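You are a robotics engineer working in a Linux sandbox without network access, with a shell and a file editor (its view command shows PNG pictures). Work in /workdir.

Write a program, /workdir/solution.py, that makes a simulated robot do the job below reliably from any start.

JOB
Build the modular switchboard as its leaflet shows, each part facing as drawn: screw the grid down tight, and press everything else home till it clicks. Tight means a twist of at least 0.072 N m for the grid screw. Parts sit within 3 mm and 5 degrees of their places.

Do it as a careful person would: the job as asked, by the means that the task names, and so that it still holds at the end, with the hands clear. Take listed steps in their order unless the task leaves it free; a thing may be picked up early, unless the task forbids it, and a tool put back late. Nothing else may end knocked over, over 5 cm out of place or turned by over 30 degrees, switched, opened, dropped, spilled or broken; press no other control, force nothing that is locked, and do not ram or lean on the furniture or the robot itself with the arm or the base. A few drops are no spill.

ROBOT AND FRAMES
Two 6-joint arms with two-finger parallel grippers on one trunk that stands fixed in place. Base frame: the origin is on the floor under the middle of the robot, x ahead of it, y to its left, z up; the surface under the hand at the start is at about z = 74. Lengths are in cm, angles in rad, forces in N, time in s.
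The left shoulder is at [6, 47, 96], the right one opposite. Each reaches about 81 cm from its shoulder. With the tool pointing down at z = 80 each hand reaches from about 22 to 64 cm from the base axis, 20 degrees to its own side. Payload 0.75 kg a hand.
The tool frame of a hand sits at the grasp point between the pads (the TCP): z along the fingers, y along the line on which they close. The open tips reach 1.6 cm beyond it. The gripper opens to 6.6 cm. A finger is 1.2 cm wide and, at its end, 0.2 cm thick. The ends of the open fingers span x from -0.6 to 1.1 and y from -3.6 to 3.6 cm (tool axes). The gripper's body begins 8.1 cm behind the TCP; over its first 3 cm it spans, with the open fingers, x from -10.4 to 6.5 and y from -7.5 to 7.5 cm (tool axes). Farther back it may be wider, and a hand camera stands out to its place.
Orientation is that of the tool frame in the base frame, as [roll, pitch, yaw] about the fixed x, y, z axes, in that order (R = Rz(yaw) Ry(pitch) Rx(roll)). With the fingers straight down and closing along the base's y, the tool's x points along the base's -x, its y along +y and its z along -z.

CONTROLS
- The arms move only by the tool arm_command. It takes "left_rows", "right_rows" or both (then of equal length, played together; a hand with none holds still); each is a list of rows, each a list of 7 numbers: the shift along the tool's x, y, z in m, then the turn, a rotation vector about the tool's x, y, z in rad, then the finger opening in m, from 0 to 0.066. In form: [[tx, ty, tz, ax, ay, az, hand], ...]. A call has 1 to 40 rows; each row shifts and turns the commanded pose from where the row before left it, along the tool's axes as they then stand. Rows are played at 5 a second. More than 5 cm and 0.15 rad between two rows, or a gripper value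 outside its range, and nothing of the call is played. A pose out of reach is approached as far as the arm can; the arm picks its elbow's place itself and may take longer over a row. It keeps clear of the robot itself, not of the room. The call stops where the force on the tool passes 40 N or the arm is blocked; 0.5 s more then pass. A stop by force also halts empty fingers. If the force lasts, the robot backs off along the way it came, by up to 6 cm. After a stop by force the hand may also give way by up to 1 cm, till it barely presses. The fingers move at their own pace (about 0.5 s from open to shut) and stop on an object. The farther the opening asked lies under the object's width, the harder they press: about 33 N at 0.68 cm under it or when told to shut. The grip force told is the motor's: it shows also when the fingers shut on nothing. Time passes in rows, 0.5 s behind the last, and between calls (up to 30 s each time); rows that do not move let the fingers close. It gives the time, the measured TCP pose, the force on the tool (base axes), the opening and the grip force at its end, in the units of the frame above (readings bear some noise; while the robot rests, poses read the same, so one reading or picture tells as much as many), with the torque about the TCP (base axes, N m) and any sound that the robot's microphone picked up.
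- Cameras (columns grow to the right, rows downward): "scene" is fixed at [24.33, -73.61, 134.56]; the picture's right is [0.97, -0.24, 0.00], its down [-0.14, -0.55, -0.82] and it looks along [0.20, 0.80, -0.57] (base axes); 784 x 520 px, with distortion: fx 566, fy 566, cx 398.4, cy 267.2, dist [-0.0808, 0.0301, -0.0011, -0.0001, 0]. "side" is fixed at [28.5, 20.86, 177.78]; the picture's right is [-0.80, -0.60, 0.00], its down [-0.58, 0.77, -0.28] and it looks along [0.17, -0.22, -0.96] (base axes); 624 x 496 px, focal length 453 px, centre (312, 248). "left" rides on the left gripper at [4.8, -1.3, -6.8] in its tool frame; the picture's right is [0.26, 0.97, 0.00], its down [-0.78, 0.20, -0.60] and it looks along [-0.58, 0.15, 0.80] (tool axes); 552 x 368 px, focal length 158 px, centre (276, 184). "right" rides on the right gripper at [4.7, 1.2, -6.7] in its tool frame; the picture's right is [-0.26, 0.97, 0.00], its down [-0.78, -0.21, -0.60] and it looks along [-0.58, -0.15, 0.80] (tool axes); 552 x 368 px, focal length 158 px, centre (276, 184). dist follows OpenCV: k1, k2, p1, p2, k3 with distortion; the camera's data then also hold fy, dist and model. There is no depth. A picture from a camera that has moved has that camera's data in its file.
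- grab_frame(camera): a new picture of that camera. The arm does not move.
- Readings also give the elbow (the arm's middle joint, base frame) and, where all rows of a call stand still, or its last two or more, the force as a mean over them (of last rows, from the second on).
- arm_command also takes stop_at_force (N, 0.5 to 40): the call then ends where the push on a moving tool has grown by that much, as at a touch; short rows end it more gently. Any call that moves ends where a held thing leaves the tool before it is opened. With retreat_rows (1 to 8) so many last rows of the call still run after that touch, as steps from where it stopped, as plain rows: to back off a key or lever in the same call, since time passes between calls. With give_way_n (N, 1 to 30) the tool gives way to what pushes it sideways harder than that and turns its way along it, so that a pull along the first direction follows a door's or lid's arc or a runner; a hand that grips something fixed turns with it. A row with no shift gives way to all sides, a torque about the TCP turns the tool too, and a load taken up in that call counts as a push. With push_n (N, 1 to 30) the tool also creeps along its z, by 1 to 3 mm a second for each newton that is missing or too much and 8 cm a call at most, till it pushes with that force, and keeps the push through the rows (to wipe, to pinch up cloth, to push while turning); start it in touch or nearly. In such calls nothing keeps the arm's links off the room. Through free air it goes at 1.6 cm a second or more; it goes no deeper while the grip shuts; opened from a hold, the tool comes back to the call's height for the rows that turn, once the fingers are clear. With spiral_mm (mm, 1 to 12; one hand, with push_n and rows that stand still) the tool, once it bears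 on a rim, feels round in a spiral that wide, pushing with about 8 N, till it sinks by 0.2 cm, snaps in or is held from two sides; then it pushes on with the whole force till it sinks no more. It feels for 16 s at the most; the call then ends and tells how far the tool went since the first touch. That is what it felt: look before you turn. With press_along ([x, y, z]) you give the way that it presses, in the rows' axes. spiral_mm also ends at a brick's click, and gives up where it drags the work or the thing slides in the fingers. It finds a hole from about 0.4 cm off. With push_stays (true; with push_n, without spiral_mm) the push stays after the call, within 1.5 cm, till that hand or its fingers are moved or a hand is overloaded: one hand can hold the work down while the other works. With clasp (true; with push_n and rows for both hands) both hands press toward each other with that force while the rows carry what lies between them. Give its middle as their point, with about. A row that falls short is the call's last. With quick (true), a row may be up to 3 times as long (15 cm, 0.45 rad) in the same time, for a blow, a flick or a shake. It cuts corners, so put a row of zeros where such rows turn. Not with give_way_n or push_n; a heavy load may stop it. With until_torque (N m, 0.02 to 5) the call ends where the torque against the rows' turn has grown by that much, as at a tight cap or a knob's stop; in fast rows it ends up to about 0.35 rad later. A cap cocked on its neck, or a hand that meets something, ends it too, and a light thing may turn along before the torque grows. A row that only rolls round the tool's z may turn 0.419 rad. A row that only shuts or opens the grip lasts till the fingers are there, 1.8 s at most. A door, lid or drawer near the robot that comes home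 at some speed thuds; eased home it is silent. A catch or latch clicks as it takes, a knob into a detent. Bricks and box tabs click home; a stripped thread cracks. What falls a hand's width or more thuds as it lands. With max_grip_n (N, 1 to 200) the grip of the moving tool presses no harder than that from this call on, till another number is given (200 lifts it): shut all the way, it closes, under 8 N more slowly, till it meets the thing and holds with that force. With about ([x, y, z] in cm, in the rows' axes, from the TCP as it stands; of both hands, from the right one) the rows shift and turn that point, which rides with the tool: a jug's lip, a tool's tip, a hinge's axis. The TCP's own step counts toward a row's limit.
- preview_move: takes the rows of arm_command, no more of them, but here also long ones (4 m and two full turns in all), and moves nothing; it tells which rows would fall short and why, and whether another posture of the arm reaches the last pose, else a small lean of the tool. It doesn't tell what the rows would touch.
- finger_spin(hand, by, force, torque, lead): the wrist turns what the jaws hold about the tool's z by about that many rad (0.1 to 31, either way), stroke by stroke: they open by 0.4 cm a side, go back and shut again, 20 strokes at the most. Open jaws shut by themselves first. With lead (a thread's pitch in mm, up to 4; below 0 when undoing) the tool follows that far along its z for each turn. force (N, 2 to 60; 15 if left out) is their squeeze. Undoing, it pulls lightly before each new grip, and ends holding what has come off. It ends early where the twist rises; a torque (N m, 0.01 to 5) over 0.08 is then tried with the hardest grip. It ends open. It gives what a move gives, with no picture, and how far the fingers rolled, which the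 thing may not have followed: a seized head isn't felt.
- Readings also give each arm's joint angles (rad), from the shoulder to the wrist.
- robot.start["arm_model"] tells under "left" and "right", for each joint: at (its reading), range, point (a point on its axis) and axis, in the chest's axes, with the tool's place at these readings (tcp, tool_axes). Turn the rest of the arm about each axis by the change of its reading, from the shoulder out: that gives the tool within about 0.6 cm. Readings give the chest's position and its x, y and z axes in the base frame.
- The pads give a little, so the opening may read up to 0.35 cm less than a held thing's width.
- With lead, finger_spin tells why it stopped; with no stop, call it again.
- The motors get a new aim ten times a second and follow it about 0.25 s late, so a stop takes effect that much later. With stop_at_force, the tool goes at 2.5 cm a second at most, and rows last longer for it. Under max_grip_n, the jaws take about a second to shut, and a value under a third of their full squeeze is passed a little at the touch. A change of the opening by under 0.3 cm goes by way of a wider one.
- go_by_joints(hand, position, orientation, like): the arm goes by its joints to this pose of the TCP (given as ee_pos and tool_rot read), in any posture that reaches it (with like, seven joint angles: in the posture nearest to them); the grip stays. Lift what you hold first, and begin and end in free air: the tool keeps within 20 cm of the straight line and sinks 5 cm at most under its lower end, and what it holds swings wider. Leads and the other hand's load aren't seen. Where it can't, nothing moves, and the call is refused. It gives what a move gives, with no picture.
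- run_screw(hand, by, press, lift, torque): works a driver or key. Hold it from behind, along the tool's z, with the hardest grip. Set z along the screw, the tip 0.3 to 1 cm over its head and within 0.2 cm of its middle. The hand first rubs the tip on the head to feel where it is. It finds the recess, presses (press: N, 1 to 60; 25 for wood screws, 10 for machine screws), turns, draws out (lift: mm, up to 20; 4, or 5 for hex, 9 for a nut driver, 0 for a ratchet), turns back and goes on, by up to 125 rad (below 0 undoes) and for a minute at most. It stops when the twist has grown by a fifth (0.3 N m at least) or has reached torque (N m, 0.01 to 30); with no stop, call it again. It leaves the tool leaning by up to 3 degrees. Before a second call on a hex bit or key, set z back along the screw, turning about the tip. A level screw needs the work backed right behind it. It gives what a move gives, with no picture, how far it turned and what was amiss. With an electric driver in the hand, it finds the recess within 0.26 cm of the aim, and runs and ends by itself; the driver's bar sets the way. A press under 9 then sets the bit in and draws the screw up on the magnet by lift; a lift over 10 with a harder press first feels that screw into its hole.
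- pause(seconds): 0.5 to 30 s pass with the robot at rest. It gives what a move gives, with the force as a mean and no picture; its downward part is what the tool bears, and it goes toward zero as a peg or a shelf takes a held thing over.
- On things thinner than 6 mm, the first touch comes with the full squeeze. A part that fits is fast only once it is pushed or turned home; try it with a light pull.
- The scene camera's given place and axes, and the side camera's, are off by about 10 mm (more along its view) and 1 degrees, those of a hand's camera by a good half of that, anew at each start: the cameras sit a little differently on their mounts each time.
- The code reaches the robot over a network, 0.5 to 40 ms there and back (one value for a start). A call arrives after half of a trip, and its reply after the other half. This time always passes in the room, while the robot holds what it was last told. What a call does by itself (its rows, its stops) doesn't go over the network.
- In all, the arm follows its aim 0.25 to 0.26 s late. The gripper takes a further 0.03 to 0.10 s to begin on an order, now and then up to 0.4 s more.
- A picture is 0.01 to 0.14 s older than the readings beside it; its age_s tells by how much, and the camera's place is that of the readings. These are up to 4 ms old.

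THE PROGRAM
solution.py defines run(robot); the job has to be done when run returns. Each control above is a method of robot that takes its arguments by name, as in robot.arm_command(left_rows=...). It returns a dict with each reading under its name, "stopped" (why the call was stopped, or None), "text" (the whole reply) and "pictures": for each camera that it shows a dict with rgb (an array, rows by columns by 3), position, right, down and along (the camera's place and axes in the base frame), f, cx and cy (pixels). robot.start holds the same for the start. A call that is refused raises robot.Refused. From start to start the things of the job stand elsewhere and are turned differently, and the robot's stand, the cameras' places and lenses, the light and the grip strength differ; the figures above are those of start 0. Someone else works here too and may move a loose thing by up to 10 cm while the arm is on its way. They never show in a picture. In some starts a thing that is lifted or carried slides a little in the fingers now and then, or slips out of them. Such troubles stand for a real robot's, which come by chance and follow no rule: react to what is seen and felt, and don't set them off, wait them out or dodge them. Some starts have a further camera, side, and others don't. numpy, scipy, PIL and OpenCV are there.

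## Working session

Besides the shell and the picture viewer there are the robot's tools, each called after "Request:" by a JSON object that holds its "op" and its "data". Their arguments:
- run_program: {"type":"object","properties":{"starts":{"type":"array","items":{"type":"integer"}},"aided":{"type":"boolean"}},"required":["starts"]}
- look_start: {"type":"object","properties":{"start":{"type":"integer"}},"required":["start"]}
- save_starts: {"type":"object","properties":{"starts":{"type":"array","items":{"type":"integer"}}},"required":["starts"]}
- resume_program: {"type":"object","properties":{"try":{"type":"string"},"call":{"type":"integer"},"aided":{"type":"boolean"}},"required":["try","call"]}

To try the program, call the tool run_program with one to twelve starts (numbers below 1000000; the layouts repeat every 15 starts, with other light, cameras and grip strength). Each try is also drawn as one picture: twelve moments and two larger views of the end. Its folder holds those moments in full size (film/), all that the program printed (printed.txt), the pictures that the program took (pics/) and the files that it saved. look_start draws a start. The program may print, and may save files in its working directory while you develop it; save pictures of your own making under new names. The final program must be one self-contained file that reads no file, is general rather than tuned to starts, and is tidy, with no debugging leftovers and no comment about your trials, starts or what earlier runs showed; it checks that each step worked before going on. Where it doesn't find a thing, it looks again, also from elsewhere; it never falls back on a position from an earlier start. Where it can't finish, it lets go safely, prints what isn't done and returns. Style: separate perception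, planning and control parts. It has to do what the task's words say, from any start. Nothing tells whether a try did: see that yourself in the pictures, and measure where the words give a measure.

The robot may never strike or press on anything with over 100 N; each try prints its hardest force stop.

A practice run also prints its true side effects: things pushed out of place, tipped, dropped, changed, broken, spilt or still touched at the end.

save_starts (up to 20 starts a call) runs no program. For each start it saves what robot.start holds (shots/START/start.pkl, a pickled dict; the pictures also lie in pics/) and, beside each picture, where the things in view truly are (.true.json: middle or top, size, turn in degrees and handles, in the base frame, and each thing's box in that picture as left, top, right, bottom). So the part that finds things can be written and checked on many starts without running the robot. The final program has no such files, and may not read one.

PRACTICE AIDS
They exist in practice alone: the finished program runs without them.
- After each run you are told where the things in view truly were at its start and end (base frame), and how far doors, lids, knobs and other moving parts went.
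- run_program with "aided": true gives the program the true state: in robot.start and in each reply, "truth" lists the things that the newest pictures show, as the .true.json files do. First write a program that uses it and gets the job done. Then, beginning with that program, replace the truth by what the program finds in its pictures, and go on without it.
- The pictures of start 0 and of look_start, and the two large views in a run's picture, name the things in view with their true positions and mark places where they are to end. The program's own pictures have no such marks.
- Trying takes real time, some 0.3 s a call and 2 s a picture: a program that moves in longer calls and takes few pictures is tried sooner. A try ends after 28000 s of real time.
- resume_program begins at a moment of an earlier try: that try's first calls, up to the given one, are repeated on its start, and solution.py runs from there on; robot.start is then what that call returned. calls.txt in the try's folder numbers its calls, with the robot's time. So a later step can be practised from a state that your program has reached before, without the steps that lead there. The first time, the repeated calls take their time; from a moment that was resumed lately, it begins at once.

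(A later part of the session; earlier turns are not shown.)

View /workdir/v/a.png

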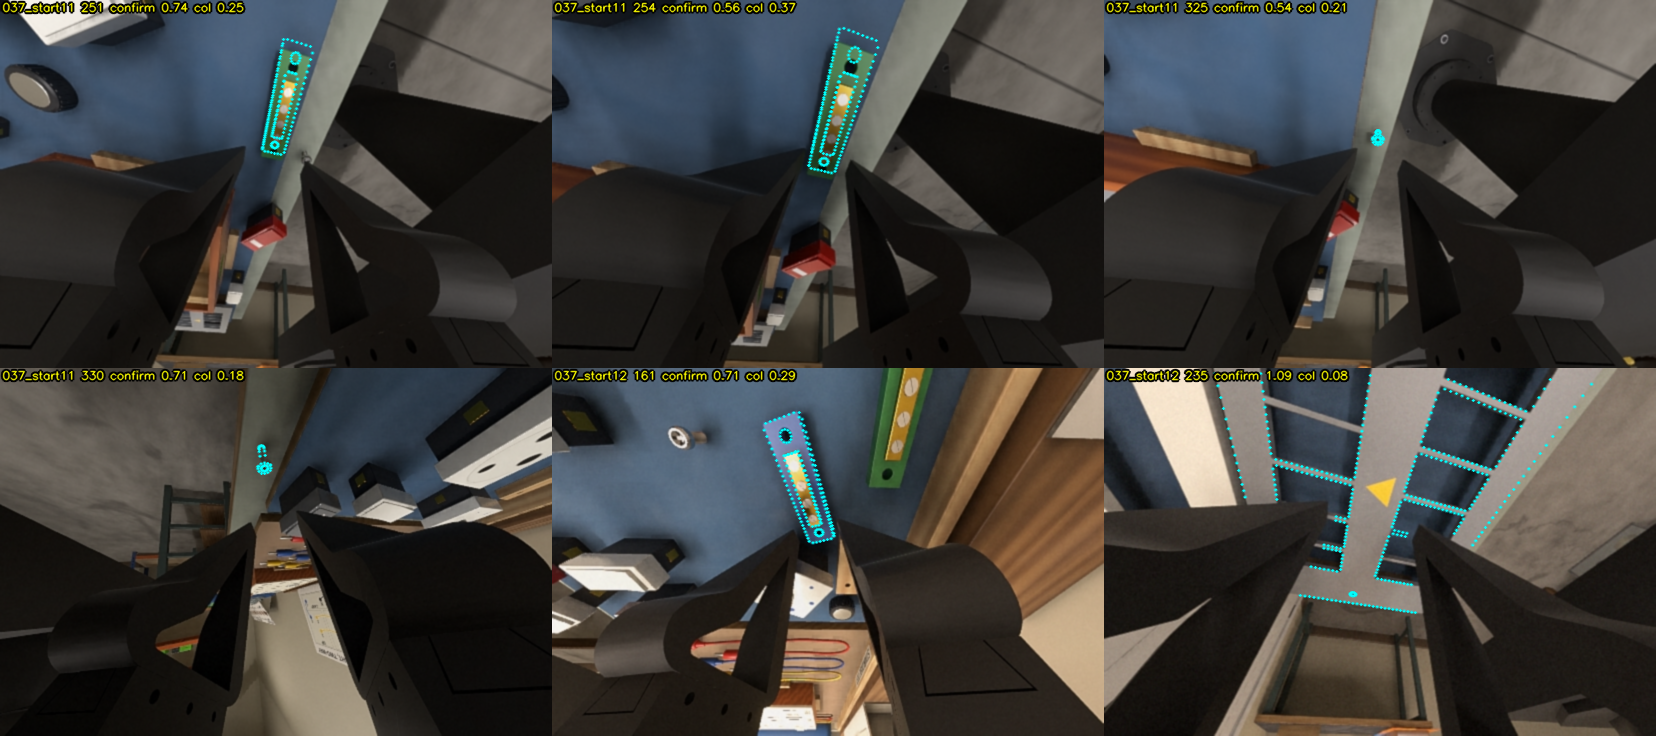

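```bash
cd /workdir && wc -l src/* && cat src/a_geometry.py src/b_models.py
```

```text
  152 src/a_geometry.py
  335 src/b_models.py
  472 src/c_perception.py
  303 src/d_planning.py
  133 src/e_control.py
  526 src/f_job.py
 1921 total
"""Builds the modular switchboard of the leaflet with two arms and their hand cameras.

Lengths are in cm, angles in rad, poses are 4 x 4 matrices. The work frame has its origin under the
middle of the wall box, on the mat, with x away from the robot, y to its left and z up.

The file has five parts: geometry, models, perception, planning and control.
"""
import functools
import itertools
from dataclasses import dataclass, field, replace

import cv2
import numpy as np
from scipy.spatial.transform import Rotation

# ======================================================================================
# Geometry
# ======================================================================================

DEG = np.pi / 180
X, Y, Z = np.eye(3)


def shift(x=0.0, y=0.0, z=0.0):
    pose = np.eye(4)
    pose[:3, 3] = x, y, z
    return pose


def turn(rotation_vector):
    pose = np.eye(4)
    pose[:3, :3] = cv2.Rodrigues(np.asarray(rotation_vector, float))[0]
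    return pose


def inverse(pose):
    result = np.eye(4)
    result[:3, :3] = pose[:3, :3].T
    result[:3, 3] = -pose[:3, :3].T @ pose[:3, 3]
    return result


def apply(pose, points):
    return np.asarray(points, float) @ pose[:3, :3].T + pose[:3, 3]


def nudged(pose, step):
    """The pose shifted by step[:3] and turned about its own origin by step[3:], in outer axes."""
    result = turn(step[3:]) @ pose
    result[:3, 3] = pose[:3, 3] + step[:3]
    return result


def difference(pose, reference):
    """The step that nudges the reference into the pose."""
    rotation = Rotation.from_matrix(pose[:3, :3] @ reference[:3, :3].T)
    return np.r_[pose[:3, 3] - reference[:3, 3], rotation.as_rotvec()]


def lever(offset):
    """Turns a small step of a body at one point into its step at a point that lies offset from it."""
    result = np.eye(6)
    result[:3, 3:] = np.cross(offset, np.eye(3))
    return result


def spread(*deviations):
    return np.diag(np.square(deviations))


def length(vectors):
    return np.linalg.norm(vectors, axis=-1)


def unit(vectors):
    return vectors / np.maximum(length(vectors), 1e-9)[..., None]


def yaw_of(pose):
    return np.arctan2(pose[1, 0], pose[0, 0])


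def tilt_of(pose):
    return np.arccos(np.clip(pose[2, 2], -1, 1))


def lattice(*axes):
    return np.stack(np.meshgrid(*axes, indexing="ij"), -1).reshape(-1, len(axes)).astype(float)


FINGERS_DOWN = turn(np.pi * Y)


class Linkage:
    """Kinematics of one arm as its motors read it: waist, shoulder, elbow and three wrist joints."""

    def __init__(self, start, side):
        model = start["arm_model"][side]
        points = np.array(model["point"])
        self.sense = np.sign(model["axis"][0][2])
        self.shoulder = points[1] + start["chest position"]
        upper = points[3] - points[1]
        self.upper = length(upper)
        self.crank = np.arctan2(length(upper[:2]), upper[2]) - model["at"][1]
        self.fore = length(points[5] - points[3])
        self.hand = length(model["tcp"] - points[5])
        self.low, self.high = np.delete(model["range"], 2, axis=0).T
        self.span = self.upper + self.fore

    def motion(self, q):
        """The tool's pose, and its step for a unit turn of each joint."""
        s = self.sense
        chain = ((s * Z, q[0], 0), (Y, q[1] + self.crank, self.upper), (Y, q[2] - self.crank, self.fore),
                 (s * Z, q[3], 0), (Y, q[4], 0), (s * Z, q[5], self.hand))
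        pose, axes, points = shift(*self.shoulder), [], []
        for axis, angle, link in chain:
            axes.append(pose[:3, :3] @ axis)
            points.append(pose[:3, 3])
            pose = pose @ turn(angle * axis) @ shift(z=link)
        return pose, np.hstack([np.cross(axes, pose[:3, 3] - points), axes]).T

    def pose(self, q):
        return self.motion(q)[0]

    def wrist(self, poses):
        """The wrist's middle as seen from the shoulder."""
        return poses[..., :3, 3] - poses[..., :3, 2] * self.hand - self.shoulder

    def joints(self, poses):
        """Joint angles for one pose or an array of poses, elbow up."""
        wrist = self.wrist(poses)
        heading = np.arctan2(wrist[..., 1], wrist[..., 0])
        cosine = (length(wrist) ** 2 - self.upper ** 2 - self.fore ** 2) / (2 * self.upper * self.fore)
        bend = np.arccos(np.clip(cosine, -1, 1))
        lean = (np.arctan2(length(wrist[..., :2]), wrist[..., 2])
                - np.arctan2(self.fore * np.sin(bend), self.upper + self.fore * np.cos(bend)))
        slope = lean + bend
        along = np.stack([np.cos(heading) * np.sin(slope), np.sin(heading) * np.sin(slope), np.cos(slope)], -1)
        across = np.stack([-np.sin(heading), np.cos(heading), 0 * heading], -1)
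        m = np.stack([np.cross(across, along), across, along], -2) @ poses[..., :3, :3]
        s = self.sense
        return np.stack([s * heading, lean - self.crank, bend + self.crank,
                         s * np.arctan2(m[..., 1, 2], m[..., 0, 2]), np.arccos(np.clip(m[..., 2, 2], -1, 1)),
                         s * np.arctan2(m[..., 2, 1], -m[..., 2, 0])], -1)

    def weight_levers(self, q):
        """How strongly the arm's weight turns each joint, in rough units."""
        upper, fore, roll, pitch = q[..., 1] + self.crank, q[..., 1] + q[..., 2], q[..., 3], q[..., 4]
        hand = np.sin(fore) * np.cos(pitch) + np.cos(fore) * np.sin(pitch) * np.cos(roll)
        elbow = np.sin(fore) + 0.2 * hand
        return np.stack([0 * fore, 1.3 * np.sin(upper) + elbow, elbow, -np.sin(fore) * np.sin(pitch) * np.sin(roll),
                         np.cos(fore) * np.sin(pitch) + np.sin(fore) * np.cos(pitch) * np.cos(roll), 0 * fore], -1)
# ======================================================================================
# Models: the shapes of the kit, the bench and the hand, and what the leaflet asks for
# ======================================================================================


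class Shape:
    """A rigid body: the edges that show in a picture, and the blocks and upright drums that fill it."""

    def __init__(self, edges=(), solids=()):
        self.edges = np.array(edges, float).reshape(-1, 2, 3)
        self.solids = np.array(solids, float).reshape(-1, 7)
        self.centres, self.halves, self.round = self.solids[:, :3], self.solids[:, 3:6], self.solids[:, 6] > 0
        self.radius = length(abs(self.centres) + self.halves).max(initial=0)
        self.low = (self.centres - self.halves).min(0, initial=np.inf)
        self.high = (self.centres + self.halves).max(0, initial=-np.inf)

    def distance(self, points):
        """From each point to the body; below zero inside it."""
        offsets = points[..., None, :] - self.centres
        gaps = abs(offsets) - self.halves
        gaps[..., self.round, 0] = length(offsets[..., self.round, :2]) - self.halves[self.round, 0]
        gaps[..., self.round, 1] = -np.inf
        return (length(np.maximum(gaps, 0)) + np.minimum(gaps.max(-1), 0)).min(-1, initial=np.inf)

    def hides(self, eye, points, margin=-0.03):
        """Whether the body, grown by the margin, stands between the eye and each point."""
        start, halves = eye - self.centres, np.maximum(self.halves + margin, 0.005)
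        rays = (points - eye)[:, None] + 1e-9
        enter = (-np.sign(rays) * halves - start) / rays
        leave = (np.sign(rays) * halves - start) / rays
        if self.round.any():
            flat, origin = rays[..., :2], start[self.round, :2]
            nearest = -(flat * origin).sum(-1) / (flat ** 2).sum(-1)
            inside = halves[self.round, 0] ** 2 - ((origin + nearest[..., None] * flat) ** 2).sum(-1)
            chord = np.sign(inside) * np.sqrt(abs(inside)) / length(flat)
            enter[:, self.round, 0], leave[:, self.round, 0] = nearest - chord, nearest + chord
        enter, leave = enter.max(-1), leave.min(-1)
        return ((enter < leave) & (enter < 0.999) & (leave > 0)).any(-1)

    def surface(self):
        """Points on the block that bounds the body."""
        return lattice(*(np.linspace(a, b, int((b - a) / 2) + 2) for a, b in zip(self.low, self.high)))

    def outline(self, eye):
        """The edges, with the sides of the drums as they are seen from the eye."""
        centres, halves = self.centres[self.round], self.halves[self.round]
        towards = (eye - centres) * [1, 1, 0]
        sine = np.minimum(halves[:, :1] / np.maximum(length(towards), 1e-6)[:, None], 1)
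        lines = [self.edges]
        for side in (-1, 1):
            normal = unit(towards) * sine + side * np.cross(Z, unit(towards)) * np.sqrt(1 - sine ** 2)
            middle = centres + halves[:, :1] * normal
            lines.append(np.stack([middle - halves * Z, middle + halves * Z], 1))
        return np.concatenate(lines)


def loop(corners):
    return list(zip(corners, np.roll(corners, -1, axis=0)))


def rectangle(half_x, half_y, z, x=0.0, y=0.0):
    return loop([(x + i * half_x, y + j * half_y, z) for i, j in ((-1, -1), (1, -1), (1, 1), (-1, 1))])


def circle(radius, z, x=0.0, y=0.0):
    angles = np.linspace(0, 2 * np.pi, 12 if radius < 0.8 else 24, endpoint=False)
    radius /= np.cos(angles[1] / 2)
    return loop([(x + radius * np.cos(a), y + radius * np.sin(a), z) for a in angles])


def frame(half_x, half_y, foot, top):
    """All twelve edges of a block."""
    posts = [((x, y, foot), (x, y, top)) for x in (-half_x, half_x) for y in (-half_y, half_y)]
    return rectangle(half_x, half_y, foot) + rectangle(half_x, half_y, top) + posts


def block(half_x, half_y, foot, top, x=0.0, y=0.0):
    return [(x, y, (foot + top) / 2, half_x, half_y, (top - foot) / 2, 0)]


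def drum(radius, foot, top, x=0.0, y=0.0):
    return [(x, y, (foot + top) / 2, radius, radius, (top - foot) / 2, 1)]


def span(xs, ys, zs):
    return block(np.ptp(xs) / 2, np.ptp(ys) / 2, *zs, np.mean(xs), np.mean(ys))


def both(make):
    return make(-1) + make(1)


@dataclass(eq=False)
class Thing:
    shape: Shape
    pose: np.ndarray = field(default_factory=shift)

    def distance(self, points):
        return self.shape.distance(apply(inverse(self.pose), points))

    def hides(self, eye, points, margin=-0.03):
        back = inverse(self.pose)
        return self.shape.hides(apply(back, eye), apply(back, points), margin)


MAT_HEIGHT = 75.2
MAT_X, MAT_Y = (-12.0, 20.18), (-40.56, 39.55)
TABLE_Z, TABLE_FRONT = -1.2, -15.18
BOX_X, BOX_Y, BOX_TOP = 8.0, 11.25, 5.0
INNER_X, INNER_Y, FLOOR = 7.13, 10.38, 0.66
LEDGE_Y, LEDGE_TOP = 7.64, 4.1
BAR_X, PEG_Y, SCREW_Y, ROW_X, PITCH = 3.0, 2.8, 9.0, 3.35, 2.25

BOX = Shape(
    rectangle(BOX_X, BOX_Y, BOX_TOP) + rectangle(INNER_X, INNER_Y, BOX_TOP)
    + rectangle(INNER_X, LEDGE_Y, LEDGE_TOP)[::2] + both(lambda s: rectangle(0.6, 2.0, FLOOR, s * BAR_X)),
    block(BOX_X, BOX_Y, 0, FLOOR)
    + both(lambda s: span((s * INNER_X, s * BOX_X), (-BOX_Y, BOX_Y), (0, BOX_TOP))
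           + span((-BOX_X, BOX_X), (s * INNER_Y, s * BOX_Y), (0, BOX_TOP))
           + span((-INNER_X, INNER_X), (s * LEDGE_Y, s * INNER_Y), (0, LEDGE_TOP))))

BENCH = Shape(
    [((MAT_X[0], MAT_Y[0], 0), (MAT_X[0], MAT_Y[1], 0)), ((MAT_X[1], MAT_Y[0], 0), (MAT_X[1], -10, 0)),
     ((TABLE_FRONT, -60, TABLE_Z), (TABLE_FRONT, 40, TABLE_Z))] + [((MAT_X[0], y, 0), (17, y, 0)) for y in MAT_Y],
    span(MAT_X, MAT_Y, (TABLE_Z, 0)) + span((TABLE_FRONT, 28), (-90, 43), (-5, TABLE_Z)))

RACK_TOP, HOLDER_FLOOR = 2.2, 0.5
CHOCKS = both(lambda s: block(0.65, 4.6, 0, 0.9, 8.65 * s) + block(4.1, 0.65, 0, 0.9, 0, 11.9 * s))
RACKS = both(lambda s: sum((block(5.8, 1.0, 0, RACK_TOP, x, 27 + 8.5 * s) for x in (-4, 11.6)), []))
DRIVER = (block(1.7, 3.9, 0, 3.2, 15.3, 6.7) + block(1.3, 1.3, 0, 2.8, 15.3, 1.5) + block(0.35, 5, 0, 1.9, 15.3, -4.7)
          + sum((block(0.3, 0.55, 0, 1.4, x, y) for x in (13.5, 17.1) for y in (-6.6, 7.7)), []))
HOLDER = block(1.0, 3.0, 0, HOLDER_FLOOR, 15.7, -30.4) + both(lambda s: block(0.3, 3.0, 0, 1.3, 15.7 + 0.7 * s, -30.4))
FITTINGS = Shape(solids=CHOCKS + RACKS + DRIVER + HOLDER)

ROOM = Shape(solids=span((MAT_X[1], 22), (-90, 43), (0, 2)) + span((21, 28), (-90, 43), (0, 4.5))
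             + span((27, 35), (-120, 90), (0, 90)) + span((-12, 20), (-62, -42.6), (TABLE_Z, 1.3))
             + span((-12, 20), (-100, -62), (0, 8)) + span((20, 28), (-100, -55), (0, 36))
             + sum((span((20.9 + 0.6 * step, 28), (-21, 21), (4, 9 + 5 * step)) for step in range(6)), []))
CLUTTER = Shape(solids=span((TABLE_FRONT, MAT_X[1]), (-42, 42), (0, 4.5)))  # where any loose part may stand
STAND = Shape(solids=span((-30, 18.5), (-62, 62), (60, 83.5)))

WIDEST = 6.6
FINGERTIP = np.array([0.34, 0.0, 1.63])
PAD = FINGERTIP - 0.5 * Z
FINGER_SECTIONS = np.array([  # z, x from, x to, y from and y to beyond the half opening; tool axes
    [1.63, -0.14, 0.82, 0.0, 0.18], [-2.0, -1.44, 1.55, 0.36, 1.77], [-2.8, -1.72, 1.72, 0.44, 2.5],
    [-3.5, -2.0, 1.9, 0.5, 3.0], [-4.5, -2.33, 2.06, 0.6, 3.1], [-6.0, -2.4, 2.1, 0.7, 3.0],
    [-8.1, -2.4, 2.1, 0.7, 3.0]])


def finger_corners(opening):
    """Corners by finger and cross-section, in tool axes."""
    return np.array([[[(x, side * (opening / 2 + y), z) for x in (x0, x1) for y in (y0, y1)]
                      for z, x0, x1, y0, y1 in FINGER_SECTIONS] for side in (-1, 1)])


def finger_edges(opening, eye):
    """The straight edges that outline the fingers for a camera at the eye, in tool axes."""
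    edges = []
    for side, corners in zip((-1, 1), finger_corners(opening)):
        edges.append((corners[0, 3], corners[1, 3]))
        if opening / 2 - side * eye[1] > 0.9:
            edges += [(corners[0, 0], corners[4, 0]), (corners[0, 0], corners[0, 2])]
    return edges


def hand_points(opening, mount):
    """Points on the hand's surface in tool axes, and the room that each should have to spare."""
    heights = np.array([1.63, 1.2, 0.7, 0.1, -0.6, -1.3, -2.0, -2.8, -3.5, -4.5, -6.0])
    sections = np.array([np.interp(-heights, -FINGER_SECTIONS[:, 0], column) for column in FINGER_SECTIONS.T]).T
    points = [lattice(np.linspace(x0, x1, 3), side * (opening / 2 + np.array([y0, y1])), [z])
              for z, x0, x1, y0, y1 in sections for side in (-1, 1)]
    points += [lattice([-2.7, 0, 3], np.linspace(-1, 1, 7) * max(5.3, opening / 2 + 4.2), [-8.1, -11]),
               lattice([-3.5, 3.5], [-3.5, 3.5], [-15, -19, -23]),
               lattice([-10.4, -8, -6], [-2.3, 0, 2.3], [-9.5, -13.5]),
               mount[:3, 3] + lattice([-0.6, 0.6, 1.8], [-1.2, 0, 1.2], [0.5, -2])]
    points = np.concatenate(points)
    return points, np.interp(-points[:, 2], [-1, 4.5, 8], [0, 0.08, 0.7])


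# Colours of level faces, as logarithms against the mat (lightness, red over blue, green over both), and their leeway.
WHITE = (0.95, 0.48, 0.00, 0.18, 0.09, 0.04)
CREAM = (0.83, 0.70, 0.05, 0.20, 0.10, 0.04)
SLATE = (0.79, 0.37, 0.00, 0.25, 0.10, 0.04)
STEEL = (0.50, 0.48, 0.00, 0.55, 0.14, 0.04)
GREY = (0.47, 0.45, 0.00, 0.27, 0.09, 0.04)
BLACK = (-0.35, 0.40, 0.00, 0.40, 0.20, 0.06)
CRIMSON = (0.05, 1.50, -0.44, 0.50, 0.60, 0.20)
ORANGE = (0.15, 2.10, 0.25, 0.40, 0.70, 0.25)
YELLOW = (0.74, 1.60, 0.47, 0.30, 0.45, 0.20)
GREEN = (-0.10, 0.44, 0.50, 0.30, 0.20, 0.18)
BLUE = (0.08, -0.30, -0.09, 0.35, 0.25, 0.05)


def patches(colour, points, normal=Z):
    return [(*point, *normal, *colour) for point in points]


def coat(colour, half_x, half_y, z):
    """Patches on the four upright faces of a block."""
    return both(lambda s: patches(colour, [(s * half_x, 0.7 * half_y, z)], s * X)
                + patches(colour, [(0, s * half_y, z)], s * Y))


@dataclass(eq=False)
class Kind:
    """A kind of part. Its frame lies in the middle of its foot and is the work frame's way round when built in."""
    name: str
    shape: Shape
    patches: list  # spots whose colours tell it from other kinds: point, normal, colour
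    grips: list  # the point between the pads, the heading of the line on which they close, the width there
    outlines: int  # in how many turns about its z it has the same outline
    symmetry: int  # in how many of them it is the same altogether
    rocker: bool = False

    @property
    def plate(self):
        return self.shape.radius > 8

    def turns(self, count):
        return [turn(2 * np.pi * i / count * Z) for i in range(count)]


class Part(Thing):
    def __init__(self, kind, pose):
        super().__init__(kind.shape, pose)
        self.kind = kind
        self.evidence = 0.0  # that a rocker switch faces this way and not the other
        self.inspected = False


CAP_FOOT, CAP_TOP, ROUND = 2.3, 3.5, 12


def module(name, slots, colour, marks, edges=(), solids=(), symmetry=1, rocker=False):
    cap, body = slots * PITCH / 2 - 0.015, slots * PITCH / 2 - 0.215
    shape = Shape([*frame(1.92, body, 0, CAP_FOOT), *frame(2.25, cap, CAP_FOOT, CAP_TOP), *edges],
                  [*block(1.92, body, 0, CAP_FOOT), *block(2.25, cap, CAP_FOOT, CAP_TOP), *solids])
    spots = marks + coat(colour, 2.25, cap, 2.9) + coat(BLACK, 1.92, body, 0.8) + patches(BLACK, [(0, 0, 0)], -Z)
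    return Kind(name, shape, spots, [((0, 0, 3.0), 0, 4.5), ((0, 0, 3.0), 90 * DEG, 2 * cap)], 2 * slots, symmetry, rocker)


def switch(name, colour, **options):
    plate = block(1.92, 0.9, CAP_TOP, 3.63) + block(0.6, 0.9, CAP_TOP, 3.75, 1.3) + block(0.3, 0.9, CAP_TOP, 3.83, 1.6)
    marks = patches(WHITE, [(-0.9, 0, 3.63)]) + patches(colour, [(0.3, 0, 3.65), (1.1, 0, 3.75)])
    return module(name, 1, colour, marks, solids=plate, **options)


def bar(name, colour):
    shape = Shape(frame(0.9, 3.5, 0, 1) + frame(0.39, 2.07, 1, 1.35) + both(lambda s: circle(0.27, 1, 0, s * PEG_Y)),
                  block(0.9, 3.5, 0, 1) + block(0.39, 2.07, 1, 1.35))
    spots = (patches(colour, lattice([-0.6, 0.6], [-2.45, 2.45], [1])) + coat(colour, 0.9, 3.5, 0.5)
             + patches(colour, [(0, -1.5, 0), (0, 1.5, 0)], -Z))
    return Kind(name, shape, spots, [((0, y, 0.8), 0, 1.8) for y in (0, -2.2, 2.2)], 2, 2)


def all_round(height, width):
    return [((0, 0, height), heading * DEG, width) for heading in range(0, 180, 30)]


def ring(radius, z, angles=(0, 90, 180, 270)):
    return [(radius * np.cos(angle * DEG), radius * np.sin(angle * DEG), z) for angle in angles]


FAN_DOTS = ring(1.76, CAP_TOP, (-120, -60, 0))
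SOCKET_HOLES = [(1.16, 0, CAP_TOP), (-0.75, 0.96, CAP_TOP), (-0.75, -0.96, CAP_TOP)]
ROCKER = switch("white rocker switch", WHITE, rocker=True)
RED, BELL = switch("red power switch", CRIMSON), switch("grey bell push", GREY)
BLANK = module("cream blank", 1, CREAM, patches(CREAM, lattice([-1.2, 0, 1.2], [0], [CAP_TOP])), symmetry=2)
AMBER = module("amber indicator", 1, WHITE,
               patches(ORANGE, ring(0.6, 3.6, (0, 180))) + patches(WHITE, ring(1.8, CAP_TOP, (0, 180))), symmetry=2)
FAN = module("fan regulator", 2, WHITE, patches(BLUE, FAN_DOTS[:2]) + patches(WHITE, SOCKET_HOLES),
             sum((circle(r, z, x, y) for r, (x, y, z) in zip((0.26, 0.22, 0.18), FAN_DOTS)), []), drum(0.3, CAP_TOP, 4.5))
SOCKET = module("socket", 2, WHITE, patches(BLACK, SOCKET_HOLES) + patches(WHITE, ring(1.2, CAP_TOP, (60, -60))),
                sum((circle(r, z, x, y) for r, (x, y, z) in zip((0.39, 0.31, 0.31), SOCKET_HOLES)), []))
BLUE_BAR, GREEN_BAR = bar("blue neutral bar", BLUE), bar("green earth bar", GREEN)
SCREW = Kind("grid screw",
             Shape(circle(0.43, 1.8) + circle(0.23, 1.8) + circle(0.18, 0), drum(0.43, 1.4, 1.8) + drum(0.18, 0, 1.4)),
             patches(STEEL, ring(0.3, 1.8)) + coat(STEEL, 0.14, 0.18, 0.7), all_round(1.7, 0.9), ROUND, ROUND)
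KNOB = Kind("regulator knob", Shape(circle(1.35, 0) + circle(1.33, 1.35) + circle(0.94, 1.48), drum(1.35, 0, 1.35)),
            patches(STEEL, ring(0.5, 1.48)) + patches(BLACK, ring(1.17, 1.35)) + patches(BLACK, ring(0.8, 0), -Z),
            all_round(0.95, 2.7), ROUND, ROUND)
ROWS = {ROW_X: [AMBER, ROCKER, ROCKER, ROCKER, FAN], -ROW_X: [RED, SOCKET, BLANK, ROCKER, BELL]}


def slots():
    """Each module's kind, the middle of its slot in the grid and half the slot's width."""
    for x, kinds in ROWS.items():
        y = 3 * PITCH
        for kind in kinds:
            half = round(2 * kind.shape.high[1] / PITCH) * PITCH / 2
            yield kind, x, y - half, half - 0.135
            y -= 2 * half


GRID = Kind("module grid", Shape(
    rectangle(7.01, 10.28, 0.5) + both(lambda s: circle(0.24, 0.5, 0, s * SCREW_Y))
    + sum((rectangle(2.0, half, 0.5, x, y) for _, x, y, half in slots()), []),
    block(1.35, 10.26, 0, 0.5) + both(lambda s: span((s * 5.35, s * 7), (-10.26, 10.26), (0, 0.5))
                                      + span((-7, 7), (s * 6.615, s * 10.26), (0, 0.5)))
    + sum((block(2.1, 0.135, 0, 0.5, x, y + half + 0.135) for _, x, y, half in slots() if y < 5), [])),
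    patches(SLATE, lattice([-4, 4], [-8.5, 8.5], [0.5])) + patches(YELLOW, [(0, 0, 0.5)]),
    [((0, PITCH / 2, 0.1), 0, 2.7), ((0, -PITCH / 2, 0.1), 0, 2.7)], 2, 1)
COVER = Kind("cover plate", Shape(
    frame(8.2, 11.6, 0, 0.7) + both(lambda s: rectangle(2.31, 6.81, 0.7, s * ROW_X)),
    block(1.04, 11.6, 0, 0.7) + both(lambda s: span((s * 5.66, s * 8.2), (-11.6, 11.6), (0, 0.7))
                                     + span((-8.2, 8.2), (s * 6.81, s * 11.6), (0, 0.7)))),
    patches(WHITE, lattice([-7, 0, 7], [-9, 0, 9], [0.7])), [((0, 0, 0.8), 0, 2.08)], 2, 2)


@dataclass(eq=False)
class Seat:
    """The place of one part in the switchboard."""
    kind: Kind
    pose: np.ndarray
    entry: float  # how high over its seat the part meets the rim that guides it
    release: float  # how high over its seat the fingers may let it go
    force: float  # what it takes to make it click, in N; zero where nothing clicks
    part: Part = None
    done: bool = False


GRID_TOP, MODULE_FOOT, SCREW_FOOT = 4.6, 2.4, 3.2


def leaflet():
    """The seats in the order of the leaflet's steps."""
    face = MODULE_FOOT + CAP_TOP
    return [Seat(BLUE_BAR, shift(BAR_X, 0, FLOOR), 0.8, 0.1, 10),
            Seat(GREEN_BAR, shift(-BAR_X, 0, FLOOR), 0.8, 0.1, 10),
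            Seat(GRID, shift(z=LEDGE_TOP), BOX_TOP - LEDGE_TOP, 0, 0),
            *(Seat(SCREW, shift(0, y, SCREW_FOOT), GRID_TOP - SCREW_FOOT, 0.45, 0) for y in (-SCREW_Y, SCREW_Y)),
            *(Seat(kind, shift(x, y, MODULE_FOOT), GRID_TOP - MODULE_FOOT, 0.15, 7) for kind, x, y, _ in slots()),
            Seat(COVER, shift(z=BOX_TOP), face - BOX_TOP, 0.55, 10),
            Seat(KNOB, shift(ROW_X, -2 * PITCH, face), 1.0, 0.2, 7)]
```

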